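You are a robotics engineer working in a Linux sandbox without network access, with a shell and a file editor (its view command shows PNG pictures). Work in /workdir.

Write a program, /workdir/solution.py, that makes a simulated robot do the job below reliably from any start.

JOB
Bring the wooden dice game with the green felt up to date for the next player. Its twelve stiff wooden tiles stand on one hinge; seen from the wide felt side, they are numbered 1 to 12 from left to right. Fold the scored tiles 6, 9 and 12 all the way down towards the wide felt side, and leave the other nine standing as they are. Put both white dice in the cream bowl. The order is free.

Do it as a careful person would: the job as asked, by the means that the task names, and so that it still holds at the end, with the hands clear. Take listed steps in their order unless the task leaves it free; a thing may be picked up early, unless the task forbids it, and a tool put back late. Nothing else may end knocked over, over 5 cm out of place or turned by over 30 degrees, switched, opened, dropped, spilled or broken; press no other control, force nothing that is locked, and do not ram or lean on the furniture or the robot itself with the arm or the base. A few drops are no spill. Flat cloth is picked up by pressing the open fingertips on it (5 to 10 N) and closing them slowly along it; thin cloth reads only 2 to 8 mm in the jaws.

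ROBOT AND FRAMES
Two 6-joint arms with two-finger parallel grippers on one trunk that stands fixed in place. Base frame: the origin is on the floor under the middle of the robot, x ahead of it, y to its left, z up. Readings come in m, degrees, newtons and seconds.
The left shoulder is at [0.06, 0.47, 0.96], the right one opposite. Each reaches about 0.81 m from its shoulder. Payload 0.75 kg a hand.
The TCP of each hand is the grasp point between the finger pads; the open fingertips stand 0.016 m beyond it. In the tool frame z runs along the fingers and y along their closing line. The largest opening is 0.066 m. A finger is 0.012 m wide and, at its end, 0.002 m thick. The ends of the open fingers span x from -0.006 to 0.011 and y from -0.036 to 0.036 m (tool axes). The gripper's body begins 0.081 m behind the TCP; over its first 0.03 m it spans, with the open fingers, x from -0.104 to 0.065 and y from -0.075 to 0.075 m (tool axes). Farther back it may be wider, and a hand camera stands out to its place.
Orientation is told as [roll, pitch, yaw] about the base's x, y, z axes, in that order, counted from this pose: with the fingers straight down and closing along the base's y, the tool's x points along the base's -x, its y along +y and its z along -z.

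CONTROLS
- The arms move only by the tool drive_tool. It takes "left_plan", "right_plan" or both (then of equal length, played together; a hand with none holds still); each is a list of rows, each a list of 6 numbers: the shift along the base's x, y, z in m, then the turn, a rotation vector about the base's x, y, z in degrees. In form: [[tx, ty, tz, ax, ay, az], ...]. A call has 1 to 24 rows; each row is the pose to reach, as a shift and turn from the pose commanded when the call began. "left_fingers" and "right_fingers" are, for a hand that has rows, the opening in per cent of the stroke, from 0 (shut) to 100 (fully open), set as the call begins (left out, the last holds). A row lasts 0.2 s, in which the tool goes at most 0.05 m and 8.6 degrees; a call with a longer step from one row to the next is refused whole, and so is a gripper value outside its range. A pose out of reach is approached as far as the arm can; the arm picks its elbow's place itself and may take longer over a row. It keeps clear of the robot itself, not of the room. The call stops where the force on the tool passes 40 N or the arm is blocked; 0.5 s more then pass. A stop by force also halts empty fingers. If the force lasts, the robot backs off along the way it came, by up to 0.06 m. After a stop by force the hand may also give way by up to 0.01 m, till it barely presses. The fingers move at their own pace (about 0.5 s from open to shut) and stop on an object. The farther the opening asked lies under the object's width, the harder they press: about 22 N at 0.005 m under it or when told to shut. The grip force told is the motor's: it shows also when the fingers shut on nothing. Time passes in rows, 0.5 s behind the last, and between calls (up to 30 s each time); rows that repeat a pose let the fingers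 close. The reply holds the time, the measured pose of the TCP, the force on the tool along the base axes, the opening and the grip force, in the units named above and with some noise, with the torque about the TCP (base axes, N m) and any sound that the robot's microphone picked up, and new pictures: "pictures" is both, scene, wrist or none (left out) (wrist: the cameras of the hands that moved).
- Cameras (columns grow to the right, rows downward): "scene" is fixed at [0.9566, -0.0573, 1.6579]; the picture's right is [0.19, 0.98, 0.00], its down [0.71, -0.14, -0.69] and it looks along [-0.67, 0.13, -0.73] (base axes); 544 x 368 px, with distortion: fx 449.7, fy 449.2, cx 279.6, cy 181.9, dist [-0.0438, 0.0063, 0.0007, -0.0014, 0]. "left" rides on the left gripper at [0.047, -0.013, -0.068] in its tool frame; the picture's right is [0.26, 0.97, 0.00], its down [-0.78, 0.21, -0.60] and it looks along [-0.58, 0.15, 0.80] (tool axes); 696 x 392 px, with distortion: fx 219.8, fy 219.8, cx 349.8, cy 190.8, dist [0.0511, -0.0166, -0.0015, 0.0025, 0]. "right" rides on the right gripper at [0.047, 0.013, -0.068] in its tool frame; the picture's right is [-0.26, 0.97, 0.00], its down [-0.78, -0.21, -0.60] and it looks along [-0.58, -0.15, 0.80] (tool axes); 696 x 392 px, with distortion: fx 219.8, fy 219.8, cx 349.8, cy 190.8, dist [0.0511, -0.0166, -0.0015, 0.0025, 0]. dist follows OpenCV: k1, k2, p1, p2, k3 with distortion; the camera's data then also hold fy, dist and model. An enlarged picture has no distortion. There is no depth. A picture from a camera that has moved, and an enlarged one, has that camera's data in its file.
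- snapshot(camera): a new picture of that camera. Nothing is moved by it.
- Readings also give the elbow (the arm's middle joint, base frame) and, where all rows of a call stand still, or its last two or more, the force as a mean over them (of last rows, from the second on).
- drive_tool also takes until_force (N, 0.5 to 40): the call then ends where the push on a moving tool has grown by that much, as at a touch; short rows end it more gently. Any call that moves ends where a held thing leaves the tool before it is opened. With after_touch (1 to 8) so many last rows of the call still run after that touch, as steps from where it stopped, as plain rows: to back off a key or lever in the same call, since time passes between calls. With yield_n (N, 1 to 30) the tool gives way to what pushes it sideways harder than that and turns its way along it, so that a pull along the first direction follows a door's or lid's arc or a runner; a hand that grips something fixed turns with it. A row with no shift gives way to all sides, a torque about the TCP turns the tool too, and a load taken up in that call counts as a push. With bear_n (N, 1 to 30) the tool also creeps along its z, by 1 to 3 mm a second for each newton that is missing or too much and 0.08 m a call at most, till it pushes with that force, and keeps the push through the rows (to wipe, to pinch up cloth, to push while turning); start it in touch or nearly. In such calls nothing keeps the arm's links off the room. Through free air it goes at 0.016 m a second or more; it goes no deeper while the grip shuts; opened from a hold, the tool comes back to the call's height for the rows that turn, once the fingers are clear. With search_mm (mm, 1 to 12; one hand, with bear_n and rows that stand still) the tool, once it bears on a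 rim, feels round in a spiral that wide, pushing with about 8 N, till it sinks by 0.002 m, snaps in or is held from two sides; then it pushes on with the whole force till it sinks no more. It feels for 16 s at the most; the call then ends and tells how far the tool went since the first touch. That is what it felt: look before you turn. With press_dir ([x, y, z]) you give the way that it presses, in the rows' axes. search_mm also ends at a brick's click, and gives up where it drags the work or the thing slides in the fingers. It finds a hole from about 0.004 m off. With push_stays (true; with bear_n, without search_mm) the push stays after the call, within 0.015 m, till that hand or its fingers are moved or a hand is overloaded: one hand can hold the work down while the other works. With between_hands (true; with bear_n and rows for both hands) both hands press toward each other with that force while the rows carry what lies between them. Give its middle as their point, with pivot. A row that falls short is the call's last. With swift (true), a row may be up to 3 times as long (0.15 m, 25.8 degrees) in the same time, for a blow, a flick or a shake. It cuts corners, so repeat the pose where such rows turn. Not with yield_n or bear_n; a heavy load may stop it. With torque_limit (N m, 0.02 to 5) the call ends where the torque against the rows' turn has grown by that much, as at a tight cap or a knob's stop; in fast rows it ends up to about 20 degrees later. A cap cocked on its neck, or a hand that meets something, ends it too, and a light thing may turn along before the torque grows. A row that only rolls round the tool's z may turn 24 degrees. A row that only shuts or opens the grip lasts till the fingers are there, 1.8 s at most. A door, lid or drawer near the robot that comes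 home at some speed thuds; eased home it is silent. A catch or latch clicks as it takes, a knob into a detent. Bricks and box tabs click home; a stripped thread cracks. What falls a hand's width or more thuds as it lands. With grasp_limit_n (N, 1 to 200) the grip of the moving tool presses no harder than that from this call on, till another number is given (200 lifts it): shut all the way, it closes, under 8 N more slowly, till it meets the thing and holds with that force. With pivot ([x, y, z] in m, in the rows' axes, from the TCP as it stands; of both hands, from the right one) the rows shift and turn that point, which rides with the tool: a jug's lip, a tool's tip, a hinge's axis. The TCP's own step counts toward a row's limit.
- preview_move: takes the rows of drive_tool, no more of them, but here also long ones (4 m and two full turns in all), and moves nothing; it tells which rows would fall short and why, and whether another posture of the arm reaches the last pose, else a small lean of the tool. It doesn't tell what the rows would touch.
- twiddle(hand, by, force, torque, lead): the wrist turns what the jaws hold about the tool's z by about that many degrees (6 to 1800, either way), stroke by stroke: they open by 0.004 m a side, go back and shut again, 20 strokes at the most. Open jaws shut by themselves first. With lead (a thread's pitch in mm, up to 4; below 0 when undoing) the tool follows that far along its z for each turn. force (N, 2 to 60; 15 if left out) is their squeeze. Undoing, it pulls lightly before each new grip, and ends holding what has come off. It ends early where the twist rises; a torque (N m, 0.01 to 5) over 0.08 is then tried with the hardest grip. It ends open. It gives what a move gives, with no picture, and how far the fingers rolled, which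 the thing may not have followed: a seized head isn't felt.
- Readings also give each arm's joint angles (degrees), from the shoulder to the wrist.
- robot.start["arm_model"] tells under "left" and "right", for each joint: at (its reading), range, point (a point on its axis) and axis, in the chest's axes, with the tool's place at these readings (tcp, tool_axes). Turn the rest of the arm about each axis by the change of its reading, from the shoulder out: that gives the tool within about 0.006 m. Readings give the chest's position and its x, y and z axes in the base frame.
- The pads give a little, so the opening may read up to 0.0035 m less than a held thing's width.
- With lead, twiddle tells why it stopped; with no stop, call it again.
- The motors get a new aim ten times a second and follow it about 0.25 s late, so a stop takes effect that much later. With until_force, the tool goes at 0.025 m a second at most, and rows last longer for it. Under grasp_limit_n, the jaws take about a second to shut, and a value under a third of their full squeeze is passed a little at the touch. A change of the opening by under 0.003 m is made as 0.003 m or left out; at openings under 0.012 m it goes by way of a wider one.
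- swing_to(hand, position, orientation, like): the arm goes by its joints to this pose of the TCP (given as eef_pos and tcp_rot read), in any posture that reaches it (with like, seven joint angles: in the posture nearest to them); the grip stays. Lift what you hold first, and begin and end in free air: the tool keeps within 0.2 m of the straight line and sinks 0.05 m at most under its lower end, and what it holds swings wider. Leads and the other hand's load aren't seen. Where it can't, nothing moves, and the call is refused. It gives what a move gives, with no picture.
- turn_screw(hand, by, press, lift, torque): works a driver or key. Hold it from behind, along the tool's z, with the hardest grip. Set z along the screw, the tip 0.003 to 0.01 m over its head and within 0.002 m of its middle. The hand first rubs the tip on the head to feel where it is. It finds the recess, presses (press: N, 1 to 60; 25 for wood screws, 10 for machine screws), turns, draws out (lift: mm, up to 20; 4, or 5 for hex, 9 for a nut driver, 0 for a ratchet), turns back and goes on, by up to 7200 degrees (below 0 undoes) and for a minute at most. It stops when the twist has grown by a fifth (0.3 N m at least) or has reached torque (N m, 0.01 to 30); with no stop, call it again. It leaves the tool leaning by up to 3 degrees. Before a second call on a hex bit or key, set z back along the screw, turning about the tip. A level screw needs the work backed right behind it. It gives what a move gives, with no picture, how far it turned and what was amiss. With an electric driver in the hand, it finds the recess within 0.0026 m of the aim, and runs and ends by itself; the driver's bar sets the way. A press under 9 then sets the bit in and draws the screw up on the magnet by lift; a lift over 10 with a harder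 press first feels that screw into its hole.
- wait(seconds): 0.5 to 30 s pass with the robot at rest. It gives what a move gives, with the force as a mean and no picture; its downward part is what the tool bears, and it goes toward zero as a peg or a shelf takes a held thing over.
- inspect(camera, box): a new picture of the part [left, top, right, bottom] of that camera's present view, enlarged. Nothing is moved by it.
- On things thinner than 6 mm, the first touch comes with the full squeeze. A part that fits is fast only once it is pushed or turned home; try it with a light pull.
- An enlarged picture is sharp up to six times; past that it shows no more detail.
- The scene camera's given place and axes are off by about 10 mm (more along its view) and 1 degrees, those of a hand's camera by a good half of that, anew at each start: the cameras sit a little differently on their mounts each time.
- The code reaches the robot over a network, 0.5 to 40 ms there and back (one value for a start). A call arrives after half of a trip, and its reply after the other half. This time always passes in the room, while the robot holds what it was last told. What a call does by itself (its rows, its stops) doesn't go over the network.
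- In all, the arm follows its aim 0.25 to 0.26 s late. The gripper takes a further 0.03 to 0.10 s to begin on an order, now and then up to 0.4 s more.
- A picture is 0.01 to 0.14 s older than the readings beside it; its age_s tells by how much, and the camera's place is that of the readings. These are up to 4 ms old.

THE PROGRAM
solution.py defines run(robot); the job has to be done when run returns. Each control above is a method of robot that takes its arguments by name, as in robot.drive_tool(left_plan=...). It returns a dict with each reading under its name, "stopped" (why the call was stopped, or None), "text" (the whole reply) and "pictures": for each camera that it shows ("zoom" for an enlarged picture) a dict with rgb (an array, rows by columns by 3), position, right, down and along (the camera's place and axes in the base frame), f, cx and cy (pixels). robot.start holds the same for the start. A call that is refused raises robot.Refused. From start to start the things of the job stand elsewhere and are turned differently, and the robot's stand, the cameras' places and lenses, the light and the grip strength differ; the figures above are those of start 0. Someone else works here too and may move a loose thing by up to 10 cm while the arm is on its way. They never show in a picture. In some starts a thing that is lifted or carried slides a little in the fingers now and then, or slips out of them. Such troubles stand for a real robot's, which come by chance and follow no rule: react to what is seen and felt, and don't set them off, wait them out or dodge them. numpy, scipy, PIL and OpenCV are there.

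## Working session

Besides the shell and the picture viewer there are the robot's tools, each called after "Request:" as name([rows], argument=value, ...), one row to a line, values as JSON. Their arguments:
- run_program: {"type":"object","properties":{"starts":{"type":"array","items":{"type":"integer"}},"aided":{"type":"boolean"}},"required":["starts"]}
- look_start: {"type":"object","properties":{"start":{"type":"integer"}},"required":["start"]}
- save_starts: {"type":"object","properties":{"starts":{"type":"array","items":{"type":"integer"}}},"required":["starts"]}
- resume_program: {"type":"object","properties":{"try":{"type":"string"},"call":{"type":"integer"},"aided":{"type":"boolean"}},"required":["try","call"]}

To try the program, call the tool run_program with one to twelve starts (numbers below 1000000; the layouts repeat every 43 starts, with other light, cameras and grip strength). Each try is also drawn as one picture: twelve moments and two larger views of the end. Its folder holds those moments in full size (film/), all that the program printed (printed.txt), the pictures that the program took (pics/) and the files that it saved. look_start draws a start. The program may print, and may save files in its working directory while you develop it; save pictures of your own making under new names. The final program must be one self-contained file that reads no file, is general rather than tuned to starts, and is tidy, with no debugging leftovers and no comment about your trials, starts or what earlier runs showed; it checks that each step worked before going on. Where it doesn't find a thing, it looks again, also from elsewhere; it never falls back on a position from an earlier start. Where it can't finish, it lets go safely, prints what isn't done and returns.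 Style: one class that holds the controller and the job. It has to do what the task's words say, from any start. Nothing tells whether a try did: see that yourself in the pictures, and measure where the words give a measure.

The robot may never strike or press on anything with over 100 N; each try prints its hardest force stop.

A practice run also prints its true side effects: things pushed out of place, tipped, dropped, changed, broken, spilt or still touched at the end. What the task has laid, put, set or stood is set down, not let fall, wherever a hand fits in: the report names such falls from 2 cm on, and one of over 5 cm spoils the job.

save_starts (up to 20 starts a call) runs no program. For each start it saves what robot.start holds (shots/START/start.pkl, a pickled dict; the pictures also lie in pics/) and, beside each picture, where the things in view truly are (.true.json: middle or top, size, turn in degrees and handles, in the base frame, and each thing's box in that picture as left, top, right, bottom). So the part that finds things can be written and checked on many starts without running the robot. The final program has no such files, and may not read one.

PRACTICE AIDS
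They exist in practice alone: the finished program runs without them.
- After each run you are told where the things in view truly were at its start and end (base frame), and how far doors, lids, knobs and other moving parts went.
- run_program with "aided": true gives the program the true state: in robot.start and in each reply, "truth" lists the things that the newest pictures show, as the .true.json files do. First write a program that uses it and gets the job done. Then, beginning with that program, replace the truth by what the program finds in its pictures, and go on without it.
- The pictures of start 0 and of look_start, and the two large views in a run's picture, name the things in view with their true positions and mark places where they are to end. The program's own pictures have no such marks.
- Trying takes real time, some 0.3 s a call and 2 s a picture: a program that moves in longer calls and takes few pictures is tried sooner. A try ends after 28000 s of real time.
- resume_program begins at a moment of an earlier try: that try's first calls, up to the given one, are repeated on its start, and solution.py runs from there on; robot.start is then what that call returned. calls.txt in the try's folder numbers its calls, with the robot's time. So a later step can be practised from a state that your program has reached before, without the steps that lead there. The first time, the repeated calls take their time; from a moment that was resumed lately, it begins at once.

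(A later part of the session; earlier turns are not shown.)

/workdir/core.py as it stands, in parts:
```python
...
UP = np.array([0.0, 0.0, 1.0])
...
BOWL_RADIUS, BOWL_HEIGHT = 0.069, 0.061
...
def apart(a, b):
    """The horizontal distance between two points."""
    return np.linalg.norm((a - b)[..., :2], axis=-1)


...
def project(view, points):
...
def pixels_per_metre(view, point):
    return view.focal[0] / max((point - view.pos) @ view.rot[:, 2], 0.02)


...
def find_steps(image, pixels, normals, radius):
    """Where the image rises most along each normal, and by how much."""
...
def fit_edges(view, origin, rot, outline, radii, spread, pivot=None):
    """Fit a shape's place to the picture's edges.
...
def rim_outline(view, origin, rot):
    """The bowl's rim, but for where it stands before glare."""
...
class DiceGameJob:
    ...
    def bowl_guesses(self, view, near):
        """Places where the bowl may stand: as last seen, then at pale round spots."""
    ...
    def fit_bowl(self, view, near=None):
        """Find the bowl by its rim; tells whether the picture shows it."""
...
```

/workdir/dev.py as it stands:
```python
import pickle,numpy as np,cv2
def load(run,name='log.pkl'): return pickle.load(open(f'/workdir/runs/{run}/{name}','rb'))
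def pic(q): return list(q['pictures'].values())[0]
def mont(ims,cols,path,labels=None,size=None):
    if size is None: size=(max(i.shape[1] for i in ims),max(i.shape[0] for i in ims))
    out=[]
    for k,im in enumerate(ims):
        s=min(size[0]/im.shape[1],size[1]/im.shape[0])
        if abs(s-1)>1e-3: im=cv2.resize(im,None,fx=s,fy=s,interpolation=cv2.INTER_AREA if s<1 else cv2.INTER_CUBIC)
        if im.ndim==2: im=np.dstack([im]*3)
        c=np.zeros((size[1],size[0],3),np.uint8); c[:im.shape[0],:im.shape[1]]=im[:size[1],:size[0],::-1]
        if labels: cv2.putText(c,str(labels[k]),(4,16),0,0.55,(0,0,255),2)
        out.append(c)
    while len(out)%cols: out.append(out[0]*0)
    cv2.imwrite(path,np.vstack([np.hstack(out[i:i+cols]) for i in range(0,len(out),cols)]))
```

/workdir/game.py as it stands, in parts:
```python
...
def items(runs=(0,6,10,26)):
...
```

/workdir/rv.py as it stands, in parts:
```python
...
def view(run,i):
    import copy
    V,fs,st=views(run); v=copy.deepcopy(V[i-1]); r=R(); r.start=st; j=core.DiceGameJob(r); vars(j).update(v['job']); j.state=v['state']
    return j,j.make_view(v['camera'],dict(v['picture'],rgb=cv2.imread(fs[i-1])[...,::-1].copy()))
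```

```bash
cd /workdir; sed -n 960,1268p core.py
```

```text
    def facing(self, hand):
        """The heading across the hinge that points away from a hand's shoulder."""
        across = bearing(self.game.rot[:, 0])
        return across + np.pi * (np.cos(across - self.azimuth(hand, self.game.origin)) < 0)

    def plan_stroke(self, number, path, hands=HANDS):
        """The hand, its lean and its offset along the hinge that leave a tile's neighbours the most room."""
        corners = [hinge + axes @ np.where(corner + (1,), TILE_HIGH, TILE_LOW)
                   for other in {number - 1, number + 1} & set(self.angles)
                   for hinge, axes in [tile_frame(other, self.angles[other])] for corner in np.ndindex(2, 2)]
        corners = self.game.origin + np.array(corners) @ self.game.rot.T
        points = self.at_tile(number, path)
        dense = np.linspace(points[:-1], points[1:], 8).reshape(-1, 1, 3)
        plans = []
        for hand in hands:
            facing = self.facing(hand)
            swing = np.angle(np.exp(1j * (self.azimuth(hand, points[-1]) - facing)))
            for aside in (-0.004, -0.002, 0, 0.002, 0.004):
                shift, options = aside * self.game.rot[:, 1], []
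                for tilt in range(0, 40, 2):
                    for share in (0, 0.4, 0.8, 1.2):
                        rot = leaning(facing, tilt, facing + share * swing)
                        room = max(wedge_distance((corners - dense - shift) @ rot).min(), -0.002)
                        cost = (tilt / 20) ** 2 + (aside / 0.004) ** 2 + (max(0.011 - room, 0) / 0.003) ** 2
                        options.append((cost, rot, points + shift))
                plans.append(self.cheapest(hand, options, 0.0, tile=number))
                plans[-1].aside = aside
        return min(plans, key=lambda plan: plan.cost)

    def measure_game(self, hand):
        """Measure the game anew from where a hand is; gives the picture and the game as it shows there."""
        view = self.look(hand)
        seen = self.fit_game(view, [(self.game.origin, self.game.rot)], (16, 10, 6))
        if seen is None:
            self.find_game()
            raise RuntimeError("the game was not where it had been seen")
        return view, *seen

    def push_tile(self, number, path, angle):
        """Set the shut fingertips at the start of a path and push a tile along it, toward an angle."""
        plan = self.plan_stroke(number, path)
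        hand = plan.hand
        if plan.cost > 45:
            raise RuntimeError("tile %d is out of reach" % number)
        self.travel(hand, self.at_tile(number, OVER_TILE[0]), plan.rot)
        for stage, allowed in zip(OVER_TILE, (0.03, 0.013)):
            self.move(hand, self.at_tile(number, stage, plan.aside), plan.rot, within=0.005)
            self.measure_game(hand)
            if np.linalg.norm(self.at_tile(number, stage) - self.pose(hand)[0]) > allowed:
                raise RuntimeError("the game was not where it had been seen")
            plan = self.plan_stroke(number, path, [hand])
            self.grip(hand, 0.0)
        if path[0][0] > 0:
            self.move(hand, self.at_tile(number, (path[0][0], OVER_TILE[-1][1]), plan.aside), plan.rot)
        self.unchecked |= {number - 1, number, number + 1} & set(self.angles)
        self.move(hand, plan.path[0], plan.rot, within=0.004, step=0.008)
        if all(self.move(hand, point, plan.rot, within=0.002, tries=1, step=0.006) < 0.006 for point in plan.path[1:]):
            self.angles[number] = angle
        self.move(hand, self.at_tile(number, OVER_TILE[-1], plan.aside), plan.rot, within=0.012, tries=3)

    def view_tile(self, number):
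        """Look down on a tile from one side and another; an unexpected angle has to show twice."""
        inward = 1 if number < 6 else -1
        for offset in (1.5, -1.5, 3, -3, 0):
            spot = self.at_tile(number + inward * offset, (-0.012, 0.11))
            hand = self.nearer_hand(spot)
            self.look_from(hand, spot, self.facing(hand))
            for other, angle in tile_angles(*self.measure_game(hand), self.angles).items():
                self.doubtful.discard(other)
                self.unchecked.add(other)
                if abs(angle - self.angles[other]) <= TILE_PLAY_DEG:
                    self.unchecked.remove(other)
                self.angles[other] = angle
            if number not in self.unchecked:
                return
        self.unchecked.remove(number)
        self.doubtful.add(number)

    def tiles_wrong(self):
        return [number for number in sorted(self.angles, reverse=True)
                if abs(self.angles[number] - (FOLDED_DEG if number in SCORED else 0)) > TILE_PLAY_DEG]

    def pushes_due(self):
        """Leaning tiles to stand up again, then scored ones to fold, each with its path and its angle."""
        wrong = self.tiles_wrong()
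        return [(n, RAISE_PATH, 0.0) for n in wrong if n not in SCORED and self.angles[n] < TOPPLE_DEG] + \
            [(n, FOLD_PATH if self.angles[n] < TOPPLE_DEG else PRESS_PATH, FOLDED_DEG) for n in wrong if n in SCORED]

    def tend_tiles(self):
        """Look at a tile that may have moved since it was seen, or else push the next one."""
        if self.game is None:
            self.find_game()
        elif self.unchecked:
            self.view_tile(max(self.unchecked, key=lambda number: (number in SCORED, number)))
        else:
            self.push_tile(*self.pushes_due()[0])

    # ------------------------------------------------------------ dice

    def plan_pick(self, hand, die):
        """The lean at which the jaws close on two faces of a die."""
        toward = self.azimuth(hand, die.origin)
        missed = [heading for other, place, heading in self.missed_picks
                  if other == hand and apart(place, die.origin) < 0.05]
        options = []
        for face in bearing(die.rot[:, 0]) + np.arange(4) * np.pi / 2:
            for twist in (0, -10, 10, -22, 22, 45):
                heading = face + np.radians(twist)
                if np.cos(heading - toward) > -0.2:
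                    for tilt in range(0, 41, 4):
                        rot = leaning(heading, tilt, heading)
                        cost = (tilt / 16) ** 2 + abs(twist) / 4 + 2 * (1 - np.cos(heading - toward)) \
                            + 3 * np.sum(np.cos(np.subtract(missed, heading)) > 0.8)
                        options.append((cost, rot, self.approach(self.grasp_point(die, rot), rot)))
        others = [other.origin for other in self.dice if apart(other.origin, die.origin) > 0.012]
        return self.cheapest(hand, options, PICK_OPENING, avoid=others)

    @staticmethod
    def grasp_point(die, rot):
        return die.origin + GRASP_DEPTH * rot[:, 2]

    def plan_release(self, hand, pips=()):
        """Where in the bowl, and at what lean, to set a die down."""
        toward = self.azimuth(hand, self.bowl)
        places = []
        for radius in (0.008, 0.016, 0.024, 0.032, 0.042):
            slope = np.interp(radius + DIE_HALF / 2, *BOWL_WALL.T) - BOWL_WALL[0, 1]
            for spot in self.bowl + radius * flat(toward + np.arange(8) * np.pi / 4):
                crowding = np.mean([max(0.022 - apart(spot, pip), 0) / 0.004 for pip in pips] or [0])
                for fall in RELEASE_HEIGHTS:
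                    if fall > slope + 0.002:
                        cost = (radius / 0.025) ** 2 + (fall / 0.01) ** 2 + (fall > 0.016) * (fall - 0.012) / 0.001 \
                            + crowding ** 2 * (1 if fall < 2 * DIE_HALF else 0.4)
                        places.append((cost, spot + (BOWL_WALL[0, 1] + DIE_HALF + fall) * UP))
        options = [(cost + (tilt / 20) ** 2 + (twist / 30) ** 2, rot,
                    self.approach(place + GRASP_DEPTH * rot[:, 2], rot))
                   for tilt in range(0, 52, 3) for twist in (-25, 0, 25)
                   for rot in [leaning(toward + np.radians(twist), tilt, toward)] for cost, place in places]
        return self.cheapest(hand, options, RELEASE_OPENING, avoid=pips)

    def plan_rest(self, hand, near):
        """A free place for a die toward a point; between things that stand on the counter, so never off it."""
        known = [self.bowl, *self.pick_places]
        if self.game is not None:
            known += list(self.game.origin + GAME_HALF * CUBE[::2, :2] @ self.game.rot[:, :2].T)
        area = cv2.convexHull(np.array(known, np.float32)[:, :2].copy())
        spots = [np.r_[spot, self.counter + DIE_HALF] for spot in GRID[::10, ::10].reshape(-1, 2)
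                 if cv2.pointPolygonTest(area, tuple(spot), True) > 0.01]
        spots = [spot for spot in spots if self.clearance(spot + 0.04 * UP) > 0.035 and apart(spot, self.bowl) > 0.11]
        options = []
        for spot in spots + self.pick_places[-1:]:
            toward = self.azimuth(hand, spot)
            for tilt in range(0, 41, 8):
                rot = leaning(toward, tilt, toward)
                cost = (tilt / 12) ** 2 + apart(spot, near) / 0.03 \
                    + 50 * any(apart(spot, die.origin) < 0.05 for die in self.dice)
                options.append((cost, rot, self.approach(spot + 0.004 * UP + GRASP_DEPTH * rot[:, 2], rot)))
        return self.cheapest(hand, options, RELEASE_OPENING)

    def pick(self, hand, die):
        """Close in on a die, looking again at every stage, and lift it."""
        plan = self.plan_pick(hand, die)
        for _ in range(4):
            self.travel(hand, plan.path[0], plan.rot)
            self.grip(hand, STROKE)
            view, before = self.look(hand), die.origin
            self.dice = self.loose_dice(view, before)
            if not self.dice:
                raise RuntimeError("the die is not where it was seen")
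            die = min(self.dice, key=lambda die: apart(die.origin, before))
            self.straighten(view, die)
            plan = self.plan_pick(hand, die)
            if plan.cost > 45:
                raise RuntimeError("the %s hand cannot get at the die" % hand)
            if apart(die.origin, before) < 0.03:
                break
        self.grip(hand, PICK_OPENING)
        self.move(hand, plan.path[0], plan.rot, within=0.01)
        for back, allowed in ((0.035, 0.012), (0.012, 0.006)):
            self.move(hand, self.grasp_point(die, plan.rot) - back * plan.rot[:, 2], plan.rot, within=0.003, step=0.015)
            seen = self.fit_die(self.look(hand), die.origin)
            if seen is None or apart(seen.origin, die.origin) > allowed:
                raise RuntimeError("the die is not where it was seen")
            die = seen
        self.move(hand, self.grasp_point(die, plan.rot), plan.rot, within=0.0015, tries=4, step=0.006)
        self.grip(hand, 0.0)
        if not DIE_HALF < self.opening(hand) < 2.5 * DIE_HALF:
            self.grip(hand, PICK_OPENING)
            raise RuntimeError("the fingers did not close on the die")
        self.arm[hand].holding = True
        self.pick_places.append(die.origin)
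        self.dice = [other for other in self.dice if apart(other.origin, die.origin) > 0.012]
        self.rise(hand)

    def set_down(self, hand, tip, rot):
        if self.move(hand, tip, rot, within=0.002, tries=3, step=0.01) > 0.008:
            raise RuntimeError("the die does not get down to its place")
        self.arm[hand].holding = False
        self.grip(hand, RELEASE_OPENING)
        self.rise(hand)

    def put_on_counter(self, hand, near):
        plan = self.plan_rest(hand, near)
        for _ in range(3):
            self.travel(hand, plan.path[0], plan.rot)
            view, before = self.look(hand), plan.path[-1]
            self.fit_bowl(view, self.bowl)
            self.dice += self.loose_dice(view, before)
            plan = self.plan_rest(hand, near)
            if apart(plan.path[-1], before) < 0.03:
                break
        for point in plan.path[:-1:2]:
            self.move(hand, point, plan.rot, within=0.005)
        self.set_down(hand, plan.path[-1], plan.rot)
        self.dice.append(SimpleNamespace(origin=plan.path[-1], rot=turn(bearing(plan.rot[:, 0]) * UP)))

    def put_in_bowl(self, hand):
        """Carry the die over the bowl, measure the bowl from there and set the die on a free spot."""
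        plan = self.plan_release(hand)
        for _ in range(5):
            if plan.cost > 80:
                break
            self.travel(hand, plan.path[0], plan.rot)
            view, before = self.look(hand), self.bowl
            if not self.fit_bowl(view, before):
                if not self.fit_bowl(self.look("scene")):
                    break
                plan = self.plan_release(hand)
                continue
            plan = self.plan_release(hand, self.pips_in_bowl(view))
            if apart(self.bowl, before) > 0.025 or plan.cost > 80:
                continue
            self.move(hand, plan.path[0], plan.rot, within=0.01)
            self.move(hand, self.above(plan.path[-1], plan.rot, BOWL_HEIGHT + 0.02), plan.rot, within=0.004)
            before = self.bowl
            if self.fit_bowl(self.look(hand), before) and apart(self.bowl, before) < 0.01:
                self.move(hand, plan.path[-2] + self.bowl - before, plan.rot, within=0.003, step=0.012)
                return self.set_down(hand, plan.path[-1] + self.bowl - before, plan.rot)
        self.bowl_known = False
        raise RuntimeError("no way into the bowl is found")

    def move_die(self):
        """Bring one loose die into the bowl or, if no hand reaches both, half way there."""
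        if not self.bowl_known:
            self.find_bowl()
        release = {hand: self.plan_release(hand).cost for hand in HANDS}
        setter = min(HANDS, key=release.get)
        if not self.dice and not self.find_dice(self.last_held if self.last_held is not None else self.bowl):
            self.placed = self.count_in_bowl(setter, DICE)
            if self.placed < DICE:
                raise RuntimeError("a die is not found")
            return
        _, die, hand = min(((self.plan_pick(hand, die).cost + min(release[hand], release[setter] + 12), die, hand)
                            for die in self.dice for hand in HANDS), key=lambda choice: choice[0])
        try:
            self.pick(hand, die)
        except RuntimeError:
            self.missed_picks.append((hand, die.origin, bearing(-self.pose(hand)[1][:, 0])))
            raise
        self.missed_picks = []
        if release[hand] > release[setter] + 12:
            self.put_on_counter(hand, self.arm[setter].shoulder)
        else:
            self.put_in_bowl(hand)
            self.last_held = None
            self.placed = self.count_in_bowl(hand, self.placed + 1)

    # ------------------------------------------------------------ the whole

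    def let_go(self, hand):
        """Bring a hand clear of the things, empty."""
        self.rise(hand)
        if self.arm[hand].holding:
            self.put_on_counter(hand, self.pick_places[-1])

    def attempt(self, step, *arguments):
        """Run a step; tells whether it went through."""
        try:
            step(*arguments)
            return True
        except (RuntimeError, ValueError, cv2.error, self.robot.Refused) as trouble:
            print("Trouble:", trouble)
            return False

    def persist(self, step, done, tries):
        """Repeat a step until its work is done, clearing the hands after each trouble."""
        for _ in range(tries):
            if not done() and not self.attempt(step):
                for hand in HANDS:
                    any(self.attempt(self.let_go, hand) for _ in range(3))

    def run(self):
        for hand in HANDS:
            self.attempt(self.calibrate, hand)
        self.persist(self.find_game, lambda: self.game is not None, 2)
        self.persist(self.move_die, lambda: self.placed == DICE, 12)
        self.persist(self.tend_tiles, lambda: not self.pushes_due() and not self.unchecked, 28)
        for hand in HANDS:
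            self.attempt(self.park, hand)
        undone = ["tile %d is not as it should be" % number for number in self.tiles_wrong()]
        undone += ["tile %d could not be checked" % number for number in sorted(self.unchecked | self.doubtful)]
        if self.placed < DICE:
            undone.append("only %d of the dice are seen in the bowl" % self.placed)
        print("Not done: " + "; ".join(undone) if undone else "Done.")


def run(robot):
    DiceGameJob(robot).run()
```

```bash
cd /workdir; cat ob2.py; cat rv.py; cat bw.py; cat bw3.py; ./py ob2.py 023_start147:28 023_start147:30
```

```text
"""rim fit with its good (green) and bad (red) edge points"""
import sys,rv,cv2,numpy as np,core
from core import *
from dev import mont
ims=[];lab=[]
for a in sys.argv[1:]:
    run,i=a.split(':'); j,v=rv.view(run,int(i)); F=[]; fe=core.fit_edges
    core.fit_edges=lambda *a,**k:(F.append((fe(*a,**k),a[4])),F[-1][0])[1]
    ok=j.fit_bowl(v,j.bowl); core.fit_edges=fe; f,radii=max(F,key=lambda f:f[0].share)
    im=cv2.resize(v.rgb,None,fx=2,fy=2,interpolation=cv2.INTER_CUBIC)
    for pts,n,img,least in rim_outline(v,*f.seen):
        px=project(v,pts); off,rise=find_steps(img,px,n,radii[-1])
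        for p,o,r in zip(px,off,rise): cv2.circle(im,tuple((2*p+.5).round().astype(int).tolist()),2,(0,255,0) if r>least and abs(o)<radii[-1]/2 else (255,0,0) if r<=least else (0,0,255),-1)
    ims.append(im[:480,260:1120]); lab.append('%s %.2f'%(a[4:],f.share))
mont(ims,3,'v1.png',lab,(500,279))
import pickle,cv2,numpy as np,core,functools
from pv import pics
class R: pass
@functools.lru_cache(8)
def views(run): return pickle.load(open(f'runs/{run}/views.pkl','rb')),pics(run),pickle.load(open(f'runs/{run}/log.pkl','rb'))[0]
def view(run,i):
    import copy
    V,fs,st=views(run); v=copy.deepcopy(V[i-1]); r=R(); r.start=st; j=core.DiceGameJob(r); vars(j).update(v['job']); j.state=v['state']
    return j,j.make_view(v['camera'],dict(v['picture'],rgb=cv2.imread(fs[i-1])[...,::-1].copy()))
"""collect the hand pictures in which the bowl was fitted -> bw.pkl"""
import glob,re,sys,pickle,numpy as np
out=[]
for d in sorted(sum((glob.glob(f'runs/{r}_*') for r in sys.argv[1:]),[])):
    L=open(d+'/trace.txt').read().splitlines()
    for i,l in enumerate(L):
        m=re.match(r'(\d+)/(\d+) fit_bowl (\w+) (\w+) (.*)',l)
        if not m: continue
        k=i-1; fits=[]
        while 'rim_ou' in L[k]: fits.insert(0,L[k]); k-=1
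        if not fits: continue
        sh=[(float(f.split('sh ')[1][:4]),int(f.split(' n ')[1].split()[0])) for f in fits]
        out.append((d[5:],int(m[2]),m[3],m[4]=='True',sh,m[5]))
pickle.dump(out,open('bw.pkl','wb'))
H=[o for o in out if o[2]!='scene']
print(len(H),np.percentile([o[4][-1][0] for o in H if o[3]],[0,2,5,10,25,50]))
for o in H:
    if max(o[4])[0]<0.82 and max(o[4])[0]>0.5: print(o[:4],max(o[4]))
S=[o for o in out if o[2]=='scene']; print('scene',sorted(max(o[4])[0] for o in S))
import pickle,sys,rv,core,numpy as np,re
from core import *
from multiprocessing import Pool
def one(o):
    run,i,cam,ok,sh,res=o
    if run.startswith('019'): return None
    j,v=rv.view(run,i); F=[]; fe=core.fit_edges
    L=open(f'runs/{run}/trace.txt').read().splitlines()
    first=next(k for k,l in enumerate(L) if re.match(r'\d+/\d+ fit_bowl \w+ True',l)); me=next(k for k,l in enumerate(L) if re.match(r'\d+/%d fit_bowl'%i,l))
    near=None if cam=='scene' or me<=first else j.bowl
    core.fit_edges=lambda *a,**k:(F.append(fe(*a,**k)),F[-1])[1]
    new=j.fit_bowl(v,near); core.fit_edges=fe
    return run,i,cam,ok,new,res,j.bowl,[(round(f.share,2),f.count,np.round(f.origin,3).tolist()) for f in F]
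if __name__=='__main__':
    with Pool(2) as p: out=[r for r in p.map(one,pickle.load(open('bw.pkl','rb')),8) if r]
    print(len(out),sum(r[3] for r in out),sum(r[4] for r in out))
    print(np.percentile([r[7][-1][0] for r in out if r[4] and r[2]!='scene'],[0,1,2,5,10,50]), 'scene',np.percentile([r[7][-1][0] for r in out if r[4] and r[2]=='scene'],[0,5,10,50]))
    for r in out:
        if r[3]!=r[4] or r[4] and np.linalg.norm(np.array(eval(r[5]))-r[6])>0.003 or not r[4] and r[7] and max(r[7])[0]>0.5: print(r[:6],r[6] is not None and np.round(r[6],4),max(r[7]))
```

View /workdir/v1.png

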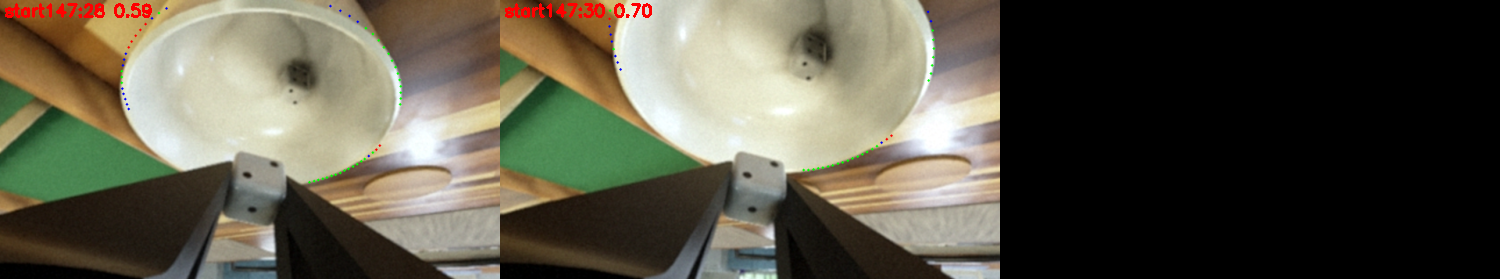

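```bash
cd /workdir; grep -n "" runs/023_start147/trace.txt | sed -n '1,140p' | cut -c1-200 | grep -v "move \|steer" | head -110
```

```text
1:0/0 grip left 0.066 0.0659
2:2/1     finger fit([0.2944, 0.4662, 1.1768] yaw -180 skew [-0.2, -0.1, -0.4] n 67 sh 0.99)
3:2/1 grip right 0.066 0.0659
4:4/2     finger fit([0.2656, -0.2263, 1.1845] yaw -180 skew [-0.3, 0.0, 0.3] n 63 sh 0.93)
5:4/2 >> find_game
6:5/3     game_o fit([0.5474, -0.2786, 0.9137] yaw -0 skew [-0.0, -0.0, -0.0] n 114 sh 0.99)
7:5/3 grip right 0.066 0.0659
11:9/4     game_o fit([0.547, -0.2976, 0.9216] yaw -2 skew [-2.0, -0.1, -0.0] n 269 sh 1.00)
12:9/4     game_o fit([0.5474, -0.3043, 0.924] yaw -2 skew [-0.0, -0.0, -0.0] n 340 sh 1.00)
13:9/4     game_o fit([0.5387, -0.3144, 0.9284] yaw 178 skew [1.7, -2.9, 0.0] n 224 sh 0.92)
14:9/4     game_o fit([0.5479, -0.3164, 0.9345] yaw 178 skew [1.7, 0.0, 0.0] n 186 sh 0.64)
15:9/4     game_o fit([0.5385, -0.3138, 0.9281] yaw 178 skew [1.6, -3.0, 0.0] n 224 sh 0.92)
16:9/4     game_o fit([0.5481, -0.3167, 0.9347] yaw 178 skew [1.8, 0.1, 0.0] n 184 sh 0.64)
17:9/4     game_o fit([0.5391, -0.3151, 0.929] yaw 178 skew [1.8, -2.7, 0.0] n 163 sh 0.89)
18:9/4     game_o fit([0.5473, -0.3162, 0.9342] yaw 178 skew [1.6, -0.2, 0.0] n 186 sh 0.65)
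19:9/4     game_o fit([0.5965, -0.297, 0.9299] yaw 177 skew [-2.1, 6.4, 0.0] n 158 sh 0.93)
20:9/4     game_o fit([0.577, -0.3081, 0.9228] yaw 177 skew [1.0, 1.3, 0.0] n 121 sh 0.59)
21:9/4     game_o fit([0.5384, -0.3141, 0.9282] yaw 178 skew [1.6, -3.0, 0.0] n 226 sh 0.93)
22:9/4     game_o fit([0.5482, -0.3165, 0.9347] yaw 178 skew [1.7, 0.1, 0.0] n 185 sh 0.64)
23:9/4 fit_game True [0.5492, -0.2942, 0.9216] -0.4242 bias [2.0, 0.2, 2.1]
24:9/4 >> find_bowl
25:10/5     rim_ou fit([0.5501, -0.019, 0.9335] yaw 0 skew [0.3, 0.1, -0.0] n 120 sh 1.00)
26:10/5 fit_bowl scene True [0.5501, -0.019, 0.9335]
30:12/5 grip right 0.066 0.0659
31:14/6     rim_ou fit([0.5422, -0.0119, 0.9283] yaw 0 skew [-3.7, -1.0, 0.0] n 55 sh 0.56)
32:14/6     rim_ou fit([0.5441, -0.0158, 0.9186] yaw -0 skew [0.7, 0.1, -0.0] n 96 sh 1.00)
33:14/6 fit_bowl right True [0.5441, -0.0158, 0.9186]
34:14/6 cheapest plan(left cost 8.0 gap 0.0 tilt 36 head -45 end [0.5516, -0.0234, 0.946])
35:14/6 cheapest plan(right cost 5.6 gap 0.0 tilt 30 head 43 end [0.5537, -0.0146, 0.9417])
36:14/6 >> find_dice [0.5441, -0.0158, 0.9186]
37:14/6 >> park left
39:14/6 >> park right
42:18/8     die_ou fit([0.4019, 0.0471, 0.9297] yaw 54 skew [0.0, 0.0, 0.0] n 68 sh 0.94)
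43:18/8 fit_die scene [0.398, 0.048, 0.9296] True
44:18/8 cheapest plan(left cost 0.6 gap 0.0 tilt 12 head -36 end [0.4027, 0.0465, 0.9253])
45:18/8 cheapest plan(right cost 2.3 gap 0.0 tilt 24 head 54 end [0.403, 0.0486, 0.9256])
46:18/8 >> pick right fit([0.4019, 0.0471, 0.9297] yaw 54 skew [0.0, 0.0, 0.0] n 68 sh 0.94)
47:18/8 cheapest plan(right cost 2.3 gap 0.0 tilt 24 head 54 end [0.403, 0.0486, 0.9256])
50:20/8 grip right 0.066 0.0659
51:23/10     die_ou fit([0.4014, 0.0361, 0.9287] yaw 54 skew [-0.7, -0.2, -0.0] n 72 sh 1.00)
52:23/10 fit_die right [0.398, 0.036, 0.9296] True
53:23/10 cheapest plan(right cost 1.8 gap 0.0 tilt 20 head 54 end [0.4023, 0.0374, 0.9245])
54:24/10 grip right 0.044 0.0439
60:30/12     die_ou fit([0.4005, 0.0356, 0.9276] yaw 55 skew [0.1, -0.3, 0.0] n 72 sh 1.00)
61:30/12 fit_die right [0.4014, 0.0361, 0.9287] True
64:34/14     die_ou fit([0.4, 0.0354, 0.9272] yaw 55 skew [0.2, -0.2, -0.0] n 71 sh 0.99)
65:34/14 fit_die right [0.4005, 0.0356, 0.9276] True
71:39/14 grip right 0 0.0148
74:40/14 >> put_in_bowl right
75:40/14 cheapest plan(right cost 5.7 gap 0.0 tilt 33 head 43 end [0.5517, -0.0087, 0.9418])
78:43/15     rim_ou fit([0.5436, -0.0151, 0.9179] yaw 0 skew [0.8, 0.2, 0.0] n 86 sh 0.98)
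79:43/15 fit_bowl right True [0.5436, -0.0151, 0.9179]
80:44/16 pips_in_bowl []
81:44/16 cheapest plan(right cost 5.6 gap 0.0 tilt 30 head 43 end [0.5532, -0.0138, 0.941])
86:48/17     rim_ou fit([0.5436, -0.0153, 0.9177] yaw 0 skew [-0.1, -0.2, 0.0] n 47 sh 0.85)
87:48/17 fit_bowl right True [0.5436, -0.0153, 0.9177]
91:50/17 >> set_down right [0.5533, -0.014, 0.9408]
94:52/17 grip right 0.024 0.0238
100:56/17 grip right 0.066 0.0659
101:58/18     rim_ou fit([0.5443, -0.0167, 0.9188] yaw 0 skew [-0.1, 0.1, -0.0] n 112 sh 0.94)
102:58/18 fit_bowl right True [0.5443, -0.0167, 0.9188]
103:59/19 pips_in_bowl [[5, 6], [8, 2], [6, 5], [11, -2], [23, 2], [19, 17], [30, 14]]
104:59/19 count_in_bowl 1 -> 1
105:59/19 cheapest plan(left cost 8.3 gap 0.0 tilt 36 head -45 end [0.5518, -0.0243, 0.9461])
106:59/19 cheapest plan(right cost 5.5 gap 0.0 tilt 30 head 43 end [0.5539, -0.0154, 0.9419])
107:59/19 >> find_dice [0.5443, -0.0167, 0.9188]
108:59/19 >> park left
110:59/19 >> park right
114:64/21     die_ou fit([0.5176, 0.1217, 0.9297] yaw 21 skew [0.0, 0.0, 0.0] n 68 sh 0.94)
115:64/21 fit_die scene [0.518, 0.126, 0.9296] True
116:64/21 cheapest plan(left cost 1.6 gap 0.0 tilt 16 head -69 end [0.5181, 0.1205, 0.9253])
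117:64/21 cheapest plan(right cost 544.5 gap 0.0 tilt 40 head 43 end [0.5198, 0.1237, 0.9262])
118:64/21 >> pick left fit([0.5176, 0.1217, 0.9297] yaw 21 skew [0.0, 0.0, 0.0] n 68 sh 0.94)
119:64/21 cheapest plan(left cost 1.6 gap 0.0 tilt 16 head -69 end [0.5181, 0.1205, 0.9253])
123:66/21 grip left 0.066 0.0659
124:69/23     die_ou fit([0.5059, 0.1076, 0.9344] yaw 23 skew [-0.2, -0.5, 0.0] n 54 sh 0.75)
125:69/23 fit_die left [0.506, 0.104, 0.9296] True
126:69/23 cheapest plan(left cost 1.4 gap 0.0 tilt 16 head -67 end [0.5064, 0.1065, 0.93])
127:70/23 grip left 0.044 0.0439
133:76/25     die_ou fit([0.5136, 0.116, 0.9311] yaw 23 skew [-2.3, 3.0, 0.0] n 56 sh 0.78)
134:76/25 fit_die left [0.5059, 0.1076, 0.9344] True
137:80/27     die_ou fit([0.5149, 0.1175, 0.9312] yaw 24 skew [-2.3, 3.8, 0.0] n 67 sh 0.93)
138:80/27 fit_die left [0.5136, 0.116, 0.9311] True
```

```bash
cd /workdir; nproc; ./py bw.py 018 020 021 022 023 2>&1 | tail -60; grep -n "" runs/023_start147/trace.txt | sed -n '140,200p' | cut -c1-200 | grep -v "move \|steer"
```

```text
2
321 [0.72  0.78  0.84  0.876 0.93  0.98 ]
('020_start46', 49, 'right', True) (0.78, 61)
('021_start62', 26, 'right', True) (0.78, 76)
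('021_start62', 28, 'right', True) (0.76, 64)
('022_start104', 26, 'left', False) (0.55, 35)
('022_start104', 29, 'left', True) (0.8, 45)
('022_start88', 21, 'left', True) (0.72, 59)
('022_start88', 34, 'left', False) (0.68, 53)
('022_start88', 37, 'left', True) (0.72, 57)
('022_start89', 32, 'right', True) (0.76, 54)
('022_start99', 19, 'left', True) (0.77, 64)
('022_start99', 30, 'right', True) (0.81, 61)
('023_start131', 7, 'right', False) (0.52, 40)
('023_start140', 6, 'right', False) (0.52, 50)
('023_start140', 9, 'right', False) (0.55, 16)
('023_start147', 28, 'left', False) (0.59, 32)
('023_start147', 30, 'left', False) (0.7, 26)
('023_start147', 32, 'left', False) (0.68, 42)
('023_start147', 34, 'left', False) (0.73, 24)
('023_start147', 36, 'left', False) (0.69, 59)
scene [0.54, 0.55, 0.55, 0.64, 0.69, 0.76, 0.77, 0.83, 0.83, 0.83, 0.85, 0.86, 0.87, 0.87, 0.88, 0.89, 0.9, 0.91, 0.92, 0.92, 0.93, 0.93, 0.93, 0.94, 0.95, 0.95, 0.96, 0.96, 0.96, 0.97, 0.97, 0.97, 0.97, 0.97, 0.97, 0.98, 0.98, 0.98, 0.98, 0.99, 0.99, 0.99, 1.0, 1.0, 1.0, 1.0, 1.0, 1.0]
141:82/27 grip left 0 0.0151
144:83/27 >> put_in_bowl left
145:83/27 cheapest plan(left cost 8.3 gap 0.0 tilt 36 head -45 end [0.5518, -0.0243, 0.9461])
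148:86/28     rim_ou fit([0.5469, -0.0104, 0.9146] yaw -0 skew [-2.3, 2.6, 0.0] n 48 sh 0.55)
149:86/28     rim_ou fit([0.5398, -0.001, 0.9329] yaw 0 skew [3.3, -0.1, -0.0] n 40 sh 0.57)
150:86/28     rim_ou fit([0.5449, -0.0065, 0.9155] yaw -0 skew [-0.8, 3.3, 0.0] n 32 sh 0.59)
151:86/28     rim_ou fit([0.5469, -0.0108, 0.9142] yaw -0 skew [-2.4, 2.3, 0.0] n 48 sh 0.56)
152:86/28 fit_bowl left False [0.5443, -0.0167, 0.9188]
153:87/29     rim_ou fit([0.5499, -0.0205, 0.9335] yaw 0 skew [0.3, 0.1, -0.0] n 120 sh 1.00)
154:87/29 fit_bowl scene True [0.5499, -0.0205, 0.9335]
155:87/29 cheapest plan(left cost 12.5 gap 0.0 tilt 39 head -45 end [0.5575, -0.0282, 0.961])
158:90/30     rim_ou fit([0.5544, -0.0213, 0.9337] yaw 0 skew [0.1, 0.5, 0.0] n 10 sh 0.15)
159:90/30     rim_ou fit([0.5486, -0.0183, 0.9123] yaw -0 skew [-1.1, 1.4, 0.0] n 47 sh 0.63)
160:90/30     rim_ou fit([0.541, -0.0067, 0.9148] yaw -0 skew [-0.3, 1.3, 0.0] n 26 sh 0.70)
161:90/30 fit_bowl left False [0.5499, -0.0205, 0.9335]
162:91/31     rim_ou fit([0.5504, -0.0237, 0.9291] yaw -0 skew [0.7, 0.1, -0.0] n 117 sh 1.00)
163:91/31 fit_bowl scene True [0.5504, -0.0237, 0.9291]
164:91/31 cheapest plan(left cost 13.3 gap 0.0 tilt 45 head -45 end [0.5583, -0.0316, 0.9569])
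167:94/32     rim_ou fit([0.5548, -0.0227, 0.9292] yaw -0 skew [0.0, -0.2, 0.0] n 9 sh 0.12)
168:94/32     rim_ou fit([0.5521, -0.0112, 0.9125] yaw 0 skew [-2.1, 2.2, 0.0] n 54 sh 0.65)
169:94/32     rim_ou fit([0.546, -0.0013, 0.9151] yaw 0 skew [-2.5, 2.6, 0.0] n 42 sh 0.68)
170:94/32     rim_ou fit([0.5438, -0.0023, 0.9138] yaw 0 skew [-2.0, 1.6, 0.0] n 31 sh 0.56)
171:94/32 fit_bowl left False [0.5504, -0.0237, 0.9291]
172:95/33     rim_ou fit([0.5501, -0.0201, 0.9337] yaw 0 skew [0.3, 0.1, 0.0] n 118 sh 0.98)
173:95/33 fit_bowl scene True [0.5501, -0.0201, 0.9337]
174:95/33 cheapest plan(left cost 12.4 gap 0.0 tilt 39 head -45 end [0.5578, -0.0277, 0.9612])
177:98/34     rim_ou fit([0.5558, -0.0211, 0.932] yaw -0 skew [0.2, 0.6, 0.0] n 10 sh 0.15)
178:98/34     rim_ou fit([0.549, -0.0182, 0.9121] yaw -0 skew [-0.8, 1.7, 0.0] n 49 sh 0.65)
179:98/34     rim_ou fit([0.5404, -0.0062, 0.9136] yaw 0 skew [-0.4, 1.0, 0.0] n 24 sh 0.73)
180:98/34 fit_bowl left False [0.5501, -0.0201, 0.9337]
181:99/35     rim_ou fit([0.5503, -0.0236, 0.929] yaw -0 skew [0.7, 0.1, -0.0] n 116 sh 0.98)
182:99/35 fit_bowl scene True [0.5503, -0.0236, 0.929]
183:99/35 cheapest plan(left cost 13.3 gap 0.0 tilt 45 head -45 end [0.5582, -0.0315, 0.9568])
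186:102/36     rim_ou fit([0.5538, -0.0215, 0.9283] yaw -0 skew [0.5, -0.2, 0.0] n 13 sh 0.19)
187:102/36     rim_ou fit([0.5519, -0.0084, 0.9131] yaw -0 skew [-2.8, 2.8, 0.0] n 59 sh 0.69)
188:102/36     rim_ou fit([0.5521, -0.0096, 0.9124] yaw 0 skew [-2.7, 2.5, 0.0] n 57 sh 0.67)
189:102/36 fit_bowl left False [0.5503, -0.0236, 0.929]
190:103/37     rim_ou fit([0.5498, -0.02, 0.9338] yaw 0 skew [0.3, 0.1, -0.0] n 119 sh 0.99)
191:103/37 fit_bowl scene True [0.5498, -0.02, 0.9338]
192:103/37 cheapest plan(left cost 12.3 gap 0.0 tilt 39 head -45 end [0.5575, -0.0277, 0.9613])
193:103/37 !! put_in_bowl RuntimeError('no way into the bowl is found')
194:103/37 >> put_on_counter left [0.5149, 0.1175, 0.9312]
195:103/37 cheapest plan(left cost 4.4 gap 0.0 tilt 16 head -46 end [0.4609, 0.0591, 0.9292])
198:106/38     rim_ou fit([0.5491, -0.0266, 0.9344] yaw -0 skew [-0.3, -0.1, -0.0] n 10 sh 0.83)
199:106/38     rim_ou fit([0.5386, -0.027, 0.9094] yaw 0 skew [0.3, -0.0, 0.0] n 11 sh 1.00)
200:106/38     rim_ou fit([0.5877, 0.0641, 0.9093] yaw -0 skew [-0.1, 0.1, -0.0] n 6 sh 0.33)
```

```bash
cd /workdir; cat > ob3.py <<'E'
"""k-th rim fit with its good (green), faint (red), off (blue) edge points"""
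import sys,rv,cv2,numpy as np,core
from core import *
from dev import mont
ims=[];lab=[]
for a in sys.argv[1:]:
    run,i,k=a.split(':'); j,v=rv.view(run,int(i)); F=[]; fe=core.fit_edges
    core.fit_edges=lambda *a,**k:(F.append((fe(*a,**k),a[4])),F[-1][0])[1]
    ok=j.fit_bowl(v,j.bowl); core.fit_edges=fe; f,radii=F[int(k)]
    im=cv2.resize(v.rgb,None,fx=3,fy=3,interpolation=cv2.INTER_CUBIC)
    for pts,n,img,least in rim_outline(v,*f.seen):
        px=project(v,pts); off,rise=find_steps(img,px,n,radii[-1])
        for p,o,r in zip(px,off,rise): cv2.circle(im,tuple((3*p+1).round().astype(int).tolist()),3,(0,255,0) if r>least and abs(o)<radii[-1]/2 else (255,0,0) if r<=least else (0,0,255),-1)
    ims.append(im[:600,500:1500]); lab.append('%s %.2f %s'%(a[4:],f.share,radii))
mont(ims,2,'v1.png',lab,(800,480))
E
./py ob3.py 023_start147:28:0 023_start147:36:1 022_start88:34:0 022_start88:21:0
```

```text
(no output)
```

View /workdir/v1.png

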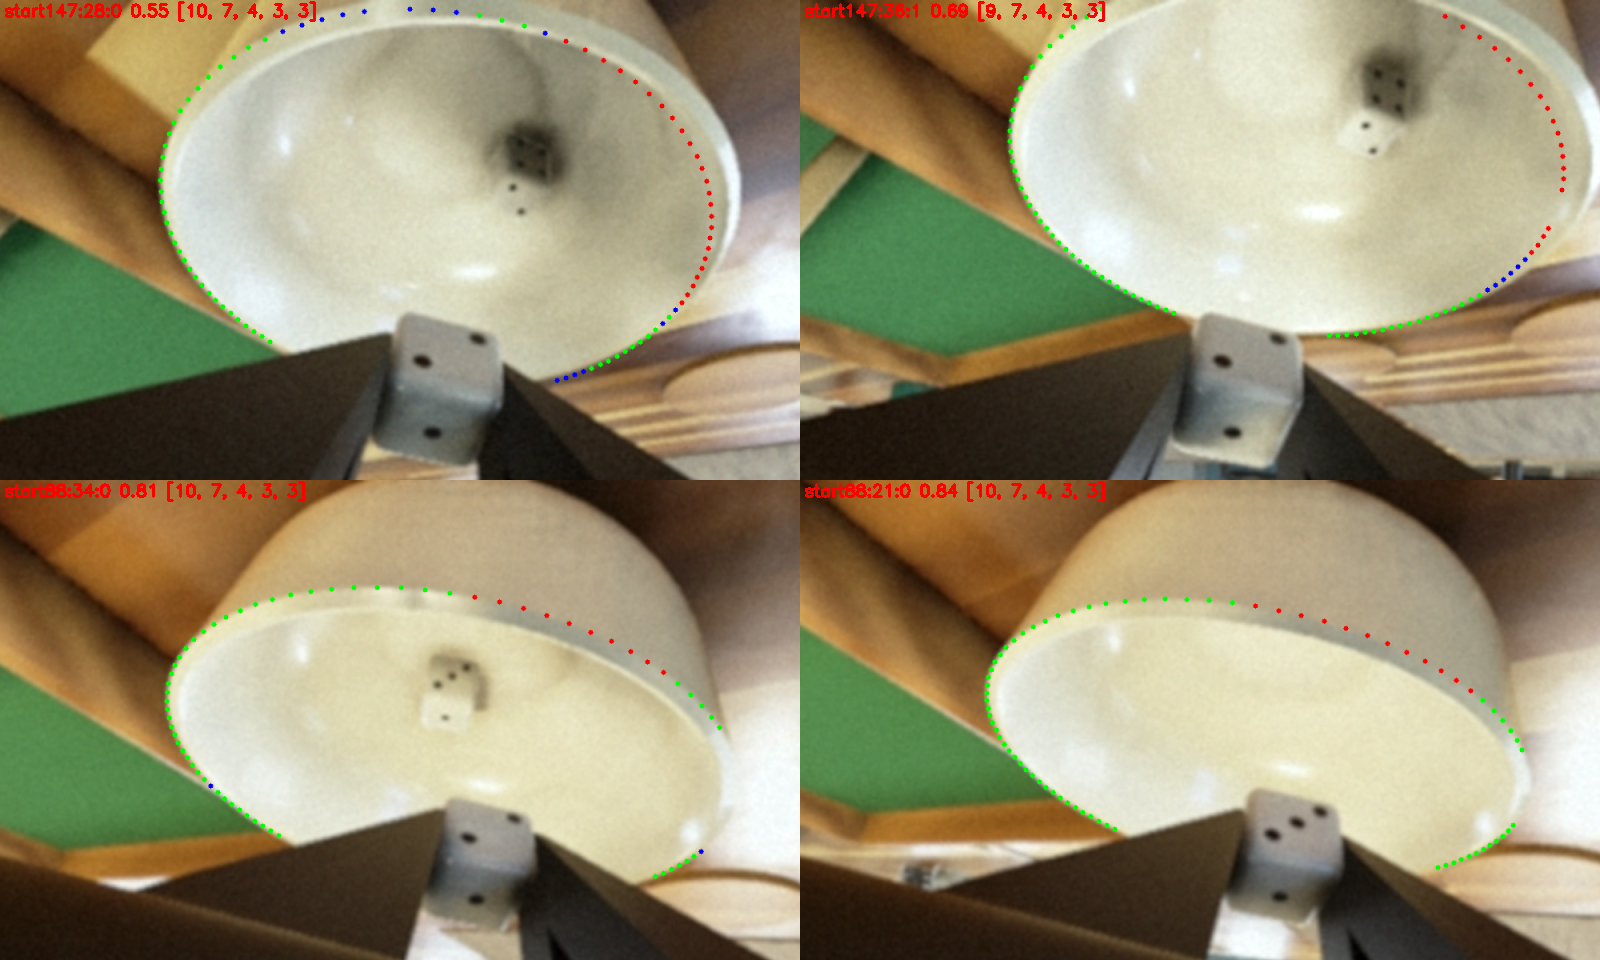

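```bash
cd /workdir; cat > bw4.py <<'E'
import pickle,sys,rv,core,numpy as np,re
from core import *
from multiprocessing import Pool
VAR={'base':[(7,5,3,2,1.5)],'wide':[(14,10,7,5,3,2,1.5)],'rep':[(7,7,7,5,3,2,1.5)],'w10':[(10,10,7,5,3,2,1.5)],'both':[(7,5,3,2,1.5),(14,14,10,7,5,3,2,1.5)]}
def fit_bowl(self,view,near,sets):
    best=0
    for guess in self.bowl_guesses(view, near):
        scale = pixels_per_metre(view, guess + BOWL_HEIGHT * UP) / 1000
        for s in sets:
            fit = fit_edges(view, guess, np.eye(3), rim_outline,[max(3, int(scale * mm)) for mm in s],[0.02, 0.02, 0.005, 1e-6, 0.025, 0.025, 1e-6])
            share, count = (0.8, 48) if near is None else (0.7 if apart(fit.origin, near) < 0.012 else 0.8, 30)
            if fit.share > share and fit.count >= count and abs(fit.origin[2] - self.counter) < 0.025:
                return True,round(fit.share,2),fit.count,np.round(fit.origin,4).tolist(),np.round(np.degrees(fit.skew[:2]),1).tolist()
            best=max(best,round(fit.share,2))
    return False,best
def one(o):
    run,i,cam,ok,sh,res=o
    j,v=rv.view(run,i)
    L=open(f'runs/{run}/trace.txt').read().splitlines()
    first=next(k for k,l in enumerate(L) if re.match(r'\d+/\d+ fit_bowl \w+ True',l)); me=next(k for k,l in enumerate(L) if re.match(r'\d+/%d fit_bowl'%i,l))
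    near=None if cam=='scene' or me<=first else j.bowl
    return run,i,cam,{k:fit_bowl(j,v,near,s) for k,s in VAR.items()}
if __name__=='__main__':
    with Pool(2) as p: out=[r for r in p.map(one,pickle.load(open('bw.pkl','rb')),8) if r]
    pickle.dump(out,open('bw4.pkl','wb'))
    print(len(out),{k:sum(r[3][k][0] for r in out) for k in VAR})
    for k in VAR: print(k,np.percentile([r[3][k][1] for r in out if r[3][k][0] and r[2]!='scene'],[0,1,2,5,10,50]))
    for r in out:
        oks=[x[0] for x in r[3].values()]
        P=np.array([x[3] for x in r[3].values() if x[0]])
        if len(set(oks))>1 or all(oks) and np.ptp(P,axis=0).max()>0.003:
            print(r[:3]); [print('    ',k,x) for k,x in r[3].items()]
E
time ./py bw4.py
```

```text
369 {'base': 342, 'wide': 342, 'rep': 342, 'w10': 343, 'both': 343}
base [0.78   0.81   0.8396 0.87   0.89   0.98  ]
wide [0.71   0.7898 0.8096 0.859  0.89   0.98  ]
rep [0.79 0.81 0.83 0.87 0.89 0.98]
w10 [0.71   0.7899 0.81   0.85   0.89   0.98  ]
both [0.78 0.81 0.83 0.87 0.89 0.98]
('018_start19', 55, 'right')
     base (True, np.float64(0.87), 54, [0.4468, 0.0665, 0.92], [-1.6, 0.7])
     wide (True, np.float64(1.0), 60, [0.4462, 0.0631, 0.9191], [-0.1, 0.6])
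     rep (True, np.float64(1.0), 60, [0.4462, 0.0631, 0.9191], [-0.1, 0.6])
     w10 (True, np.float64(1.0), 60, [0.4462, 0.0631, 0.9191], [-0.1, 0.6])
     both (True, np.float64(0.87), 54, [0.4468, 0.0665, 0.92], [-1.6, 0.7])
('020_start46', 6, 'right')
     base (True, np.float64(0.9), 88, [0.536, -0.0341, 0.9168], [-0.7, -0.7])
     wide (True, np.float64(1.0), 104, [0.5319, -0.0345, 0.9162], [-0.7, -2.4])
     rep (True, np.float64(1.0), 104, [0.5319, -0.0345, 0.9162], [-0.7, -2.4])
     w10 (True, np.float64(1.0), 104, [0.5319, -0.0345, 0.9162], [-0.7, -2.4])
     both (True, np.float64(0.9), 88, [0.536, -0.0341, 0.9168], [-0.7, -0.7])
('022_start104', 29, 'left')
     base (True, np.float64(0.9), 45, [0.5466, -0.0034, 0.9202], [0.0, -0.1])
     wide (False, np.float64(0.68))
     rep (True, np.float64(0.9), 45, [0.5466, -0.0034, 0.9202], [0.0, -0.1])
     w10 (True, np.float64(0.9), 45, [0.5466, -0.0034, 0.9202], [0.0, -0.1])
     both (True, np.float64(0.9), 45, [0.5466, -0.0034, 0.9202], [0.0, -0.1])
('022_start88', 19, 'left')
     base (True, np.float64(0.91), 88, [0.5901, 0.007, 0.9071], [0.5, 0.6])
     wide (True, np.float64(0.88), 77, [0.5907, 0.0033, 0.9067], [1.6, 0.1])
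     rep (True, np.float64(0.91), 88, [0.5901, 0.007, 0.9071], [0.5, 0.6])
     w10 (True, np.float64(0.83), 70, [0.5908, 0.0042, 0.9089], [1.4, 1.0])
     both (True, np.float64(0.9), 86, [0.5901, 0.007, 0.9072], [0.6, 0.7])
('022_start88', 21, 'left')
     base (True, np.float64(0.84), 62, [0.5907, 0.0063, 0.9068], [-0.3, 0.2])
     wide (True, np.float64(0.78), 56, [0.5914, 0.0028, 0.906], [0.5, -1.1])
     rep (True, np.float64(0.79), 57, [0.5914, 0.0028, 0.906], [0.4, -1.1])
     w10 (True, np.float64(0.78), 56, [0.5914, 0.0028, 0.906], [0.5, -1.1])
     both (True, np.float64(0.84), 62, [0.5907, 0.0063, 0.9068], [-0.3, 0.2])
('022_start88', 37, 'left')
     base (True, np.float64(0.86), 54, [0.58, 0.0113, 0.908], [-0.1, -0.2])
     wide (True, np.float64(0.83), 45, [0.5806, 0.0072, 0.9068], [0.7, -1.9])
     rep (True, np.float64(0.86), 54, [0.58, 0.0113, 0.908], [-0.1, -0.2])
     w10 (True, np.float64(0.83), 45, [0.5806, 0.0072, 0.9068], [0.7, -1.9])
     both (True, np.float64(0.86), 54, [0.58, 0.0113, 0.908], [-0.1, -0.2])
('023_start131', 23, 'left')
     base (True, np.float64(0.88), 76, [0.5892, 0.0063, 0.9076], [-0.2, 0.0])
     wide (True, np.float64(0.79), 58, [0.5902, 0.0024, 0.9065], [0.4, -1.1])
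     rep (True, np.float64(0.88), 76, [0.5892, 0.0063, 0.9076], [-0.2, 0.0])
     w10 (True, np.float64(0.88), 76, [0.5892, 0.0063, 0.9076], [-0.2, 0.0])
     both (True, np.float64(0.88), 76, [0.5892, 0.0063, 0.9076], [-0.2, 0.0])
('023_start131', 38, 'left')
     base (True, np.float64(0.83), 58, [0.5803, 0.0132, 0.9085], [-0.1, -0.1])
     wide (True, np.float64(0.84), 59, [0.5813, 0.0098, 0.9071], [0.5, -1.4])
     rep (True, np.float64(0.83), 58, [0.5803, 0.0132, 0.9085], [-0.1, -0.1])
     w10 (True, np.float64(0.84), 59, [0.5813, 0.0098, 0.9071], [0.5, -1.4])
     both (True, np.float64(0.83), 58, [0.5803, 0.0132, 0.9085], [-0.1, -0.1])
('023_start147', 28, 'left')
     base (False, np.float64(0.59))
     wide (True, np.float64(0.76), 39, [0.5474, -0.0057, 0.9151], [-1.6, 3.9])
     rep (False, np.float64(0.7))
     w10 (True, np.float64(0.71), 35, [0.5466, -0.0069, 0.9132], [-0.4, 2.8])
     both (True, np.float64(0.8), 39, [0.5478, -0.0059, 0.9143], [-1.3, 3.6])
('023_start147', 46, 'left')
     base (True, np.float64(0.84), 65, [0.5384, -0.0056, 0.9183], [-2.6, 2.5])
     wide (True, np.float64(0.88), 69, [0.54, -0.0057, 0.9181], [-2.7, 2.9])
     rep (True, np.float64(0.88), 69, [0.54, -0.0057, 0.9181], [-2.7, 2.9])
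     w10 (True, np.float64(0.88), 69, [0.54, -0.0057, 0.9181], [-2.7, 2.9])
     both (True, np.float64(0.91), 72, [0.543, -0.0057, 0.9184], [-2.9, 3.9])
real	1m5.807s
user	2m2.729s
sys	0m3.291s
```

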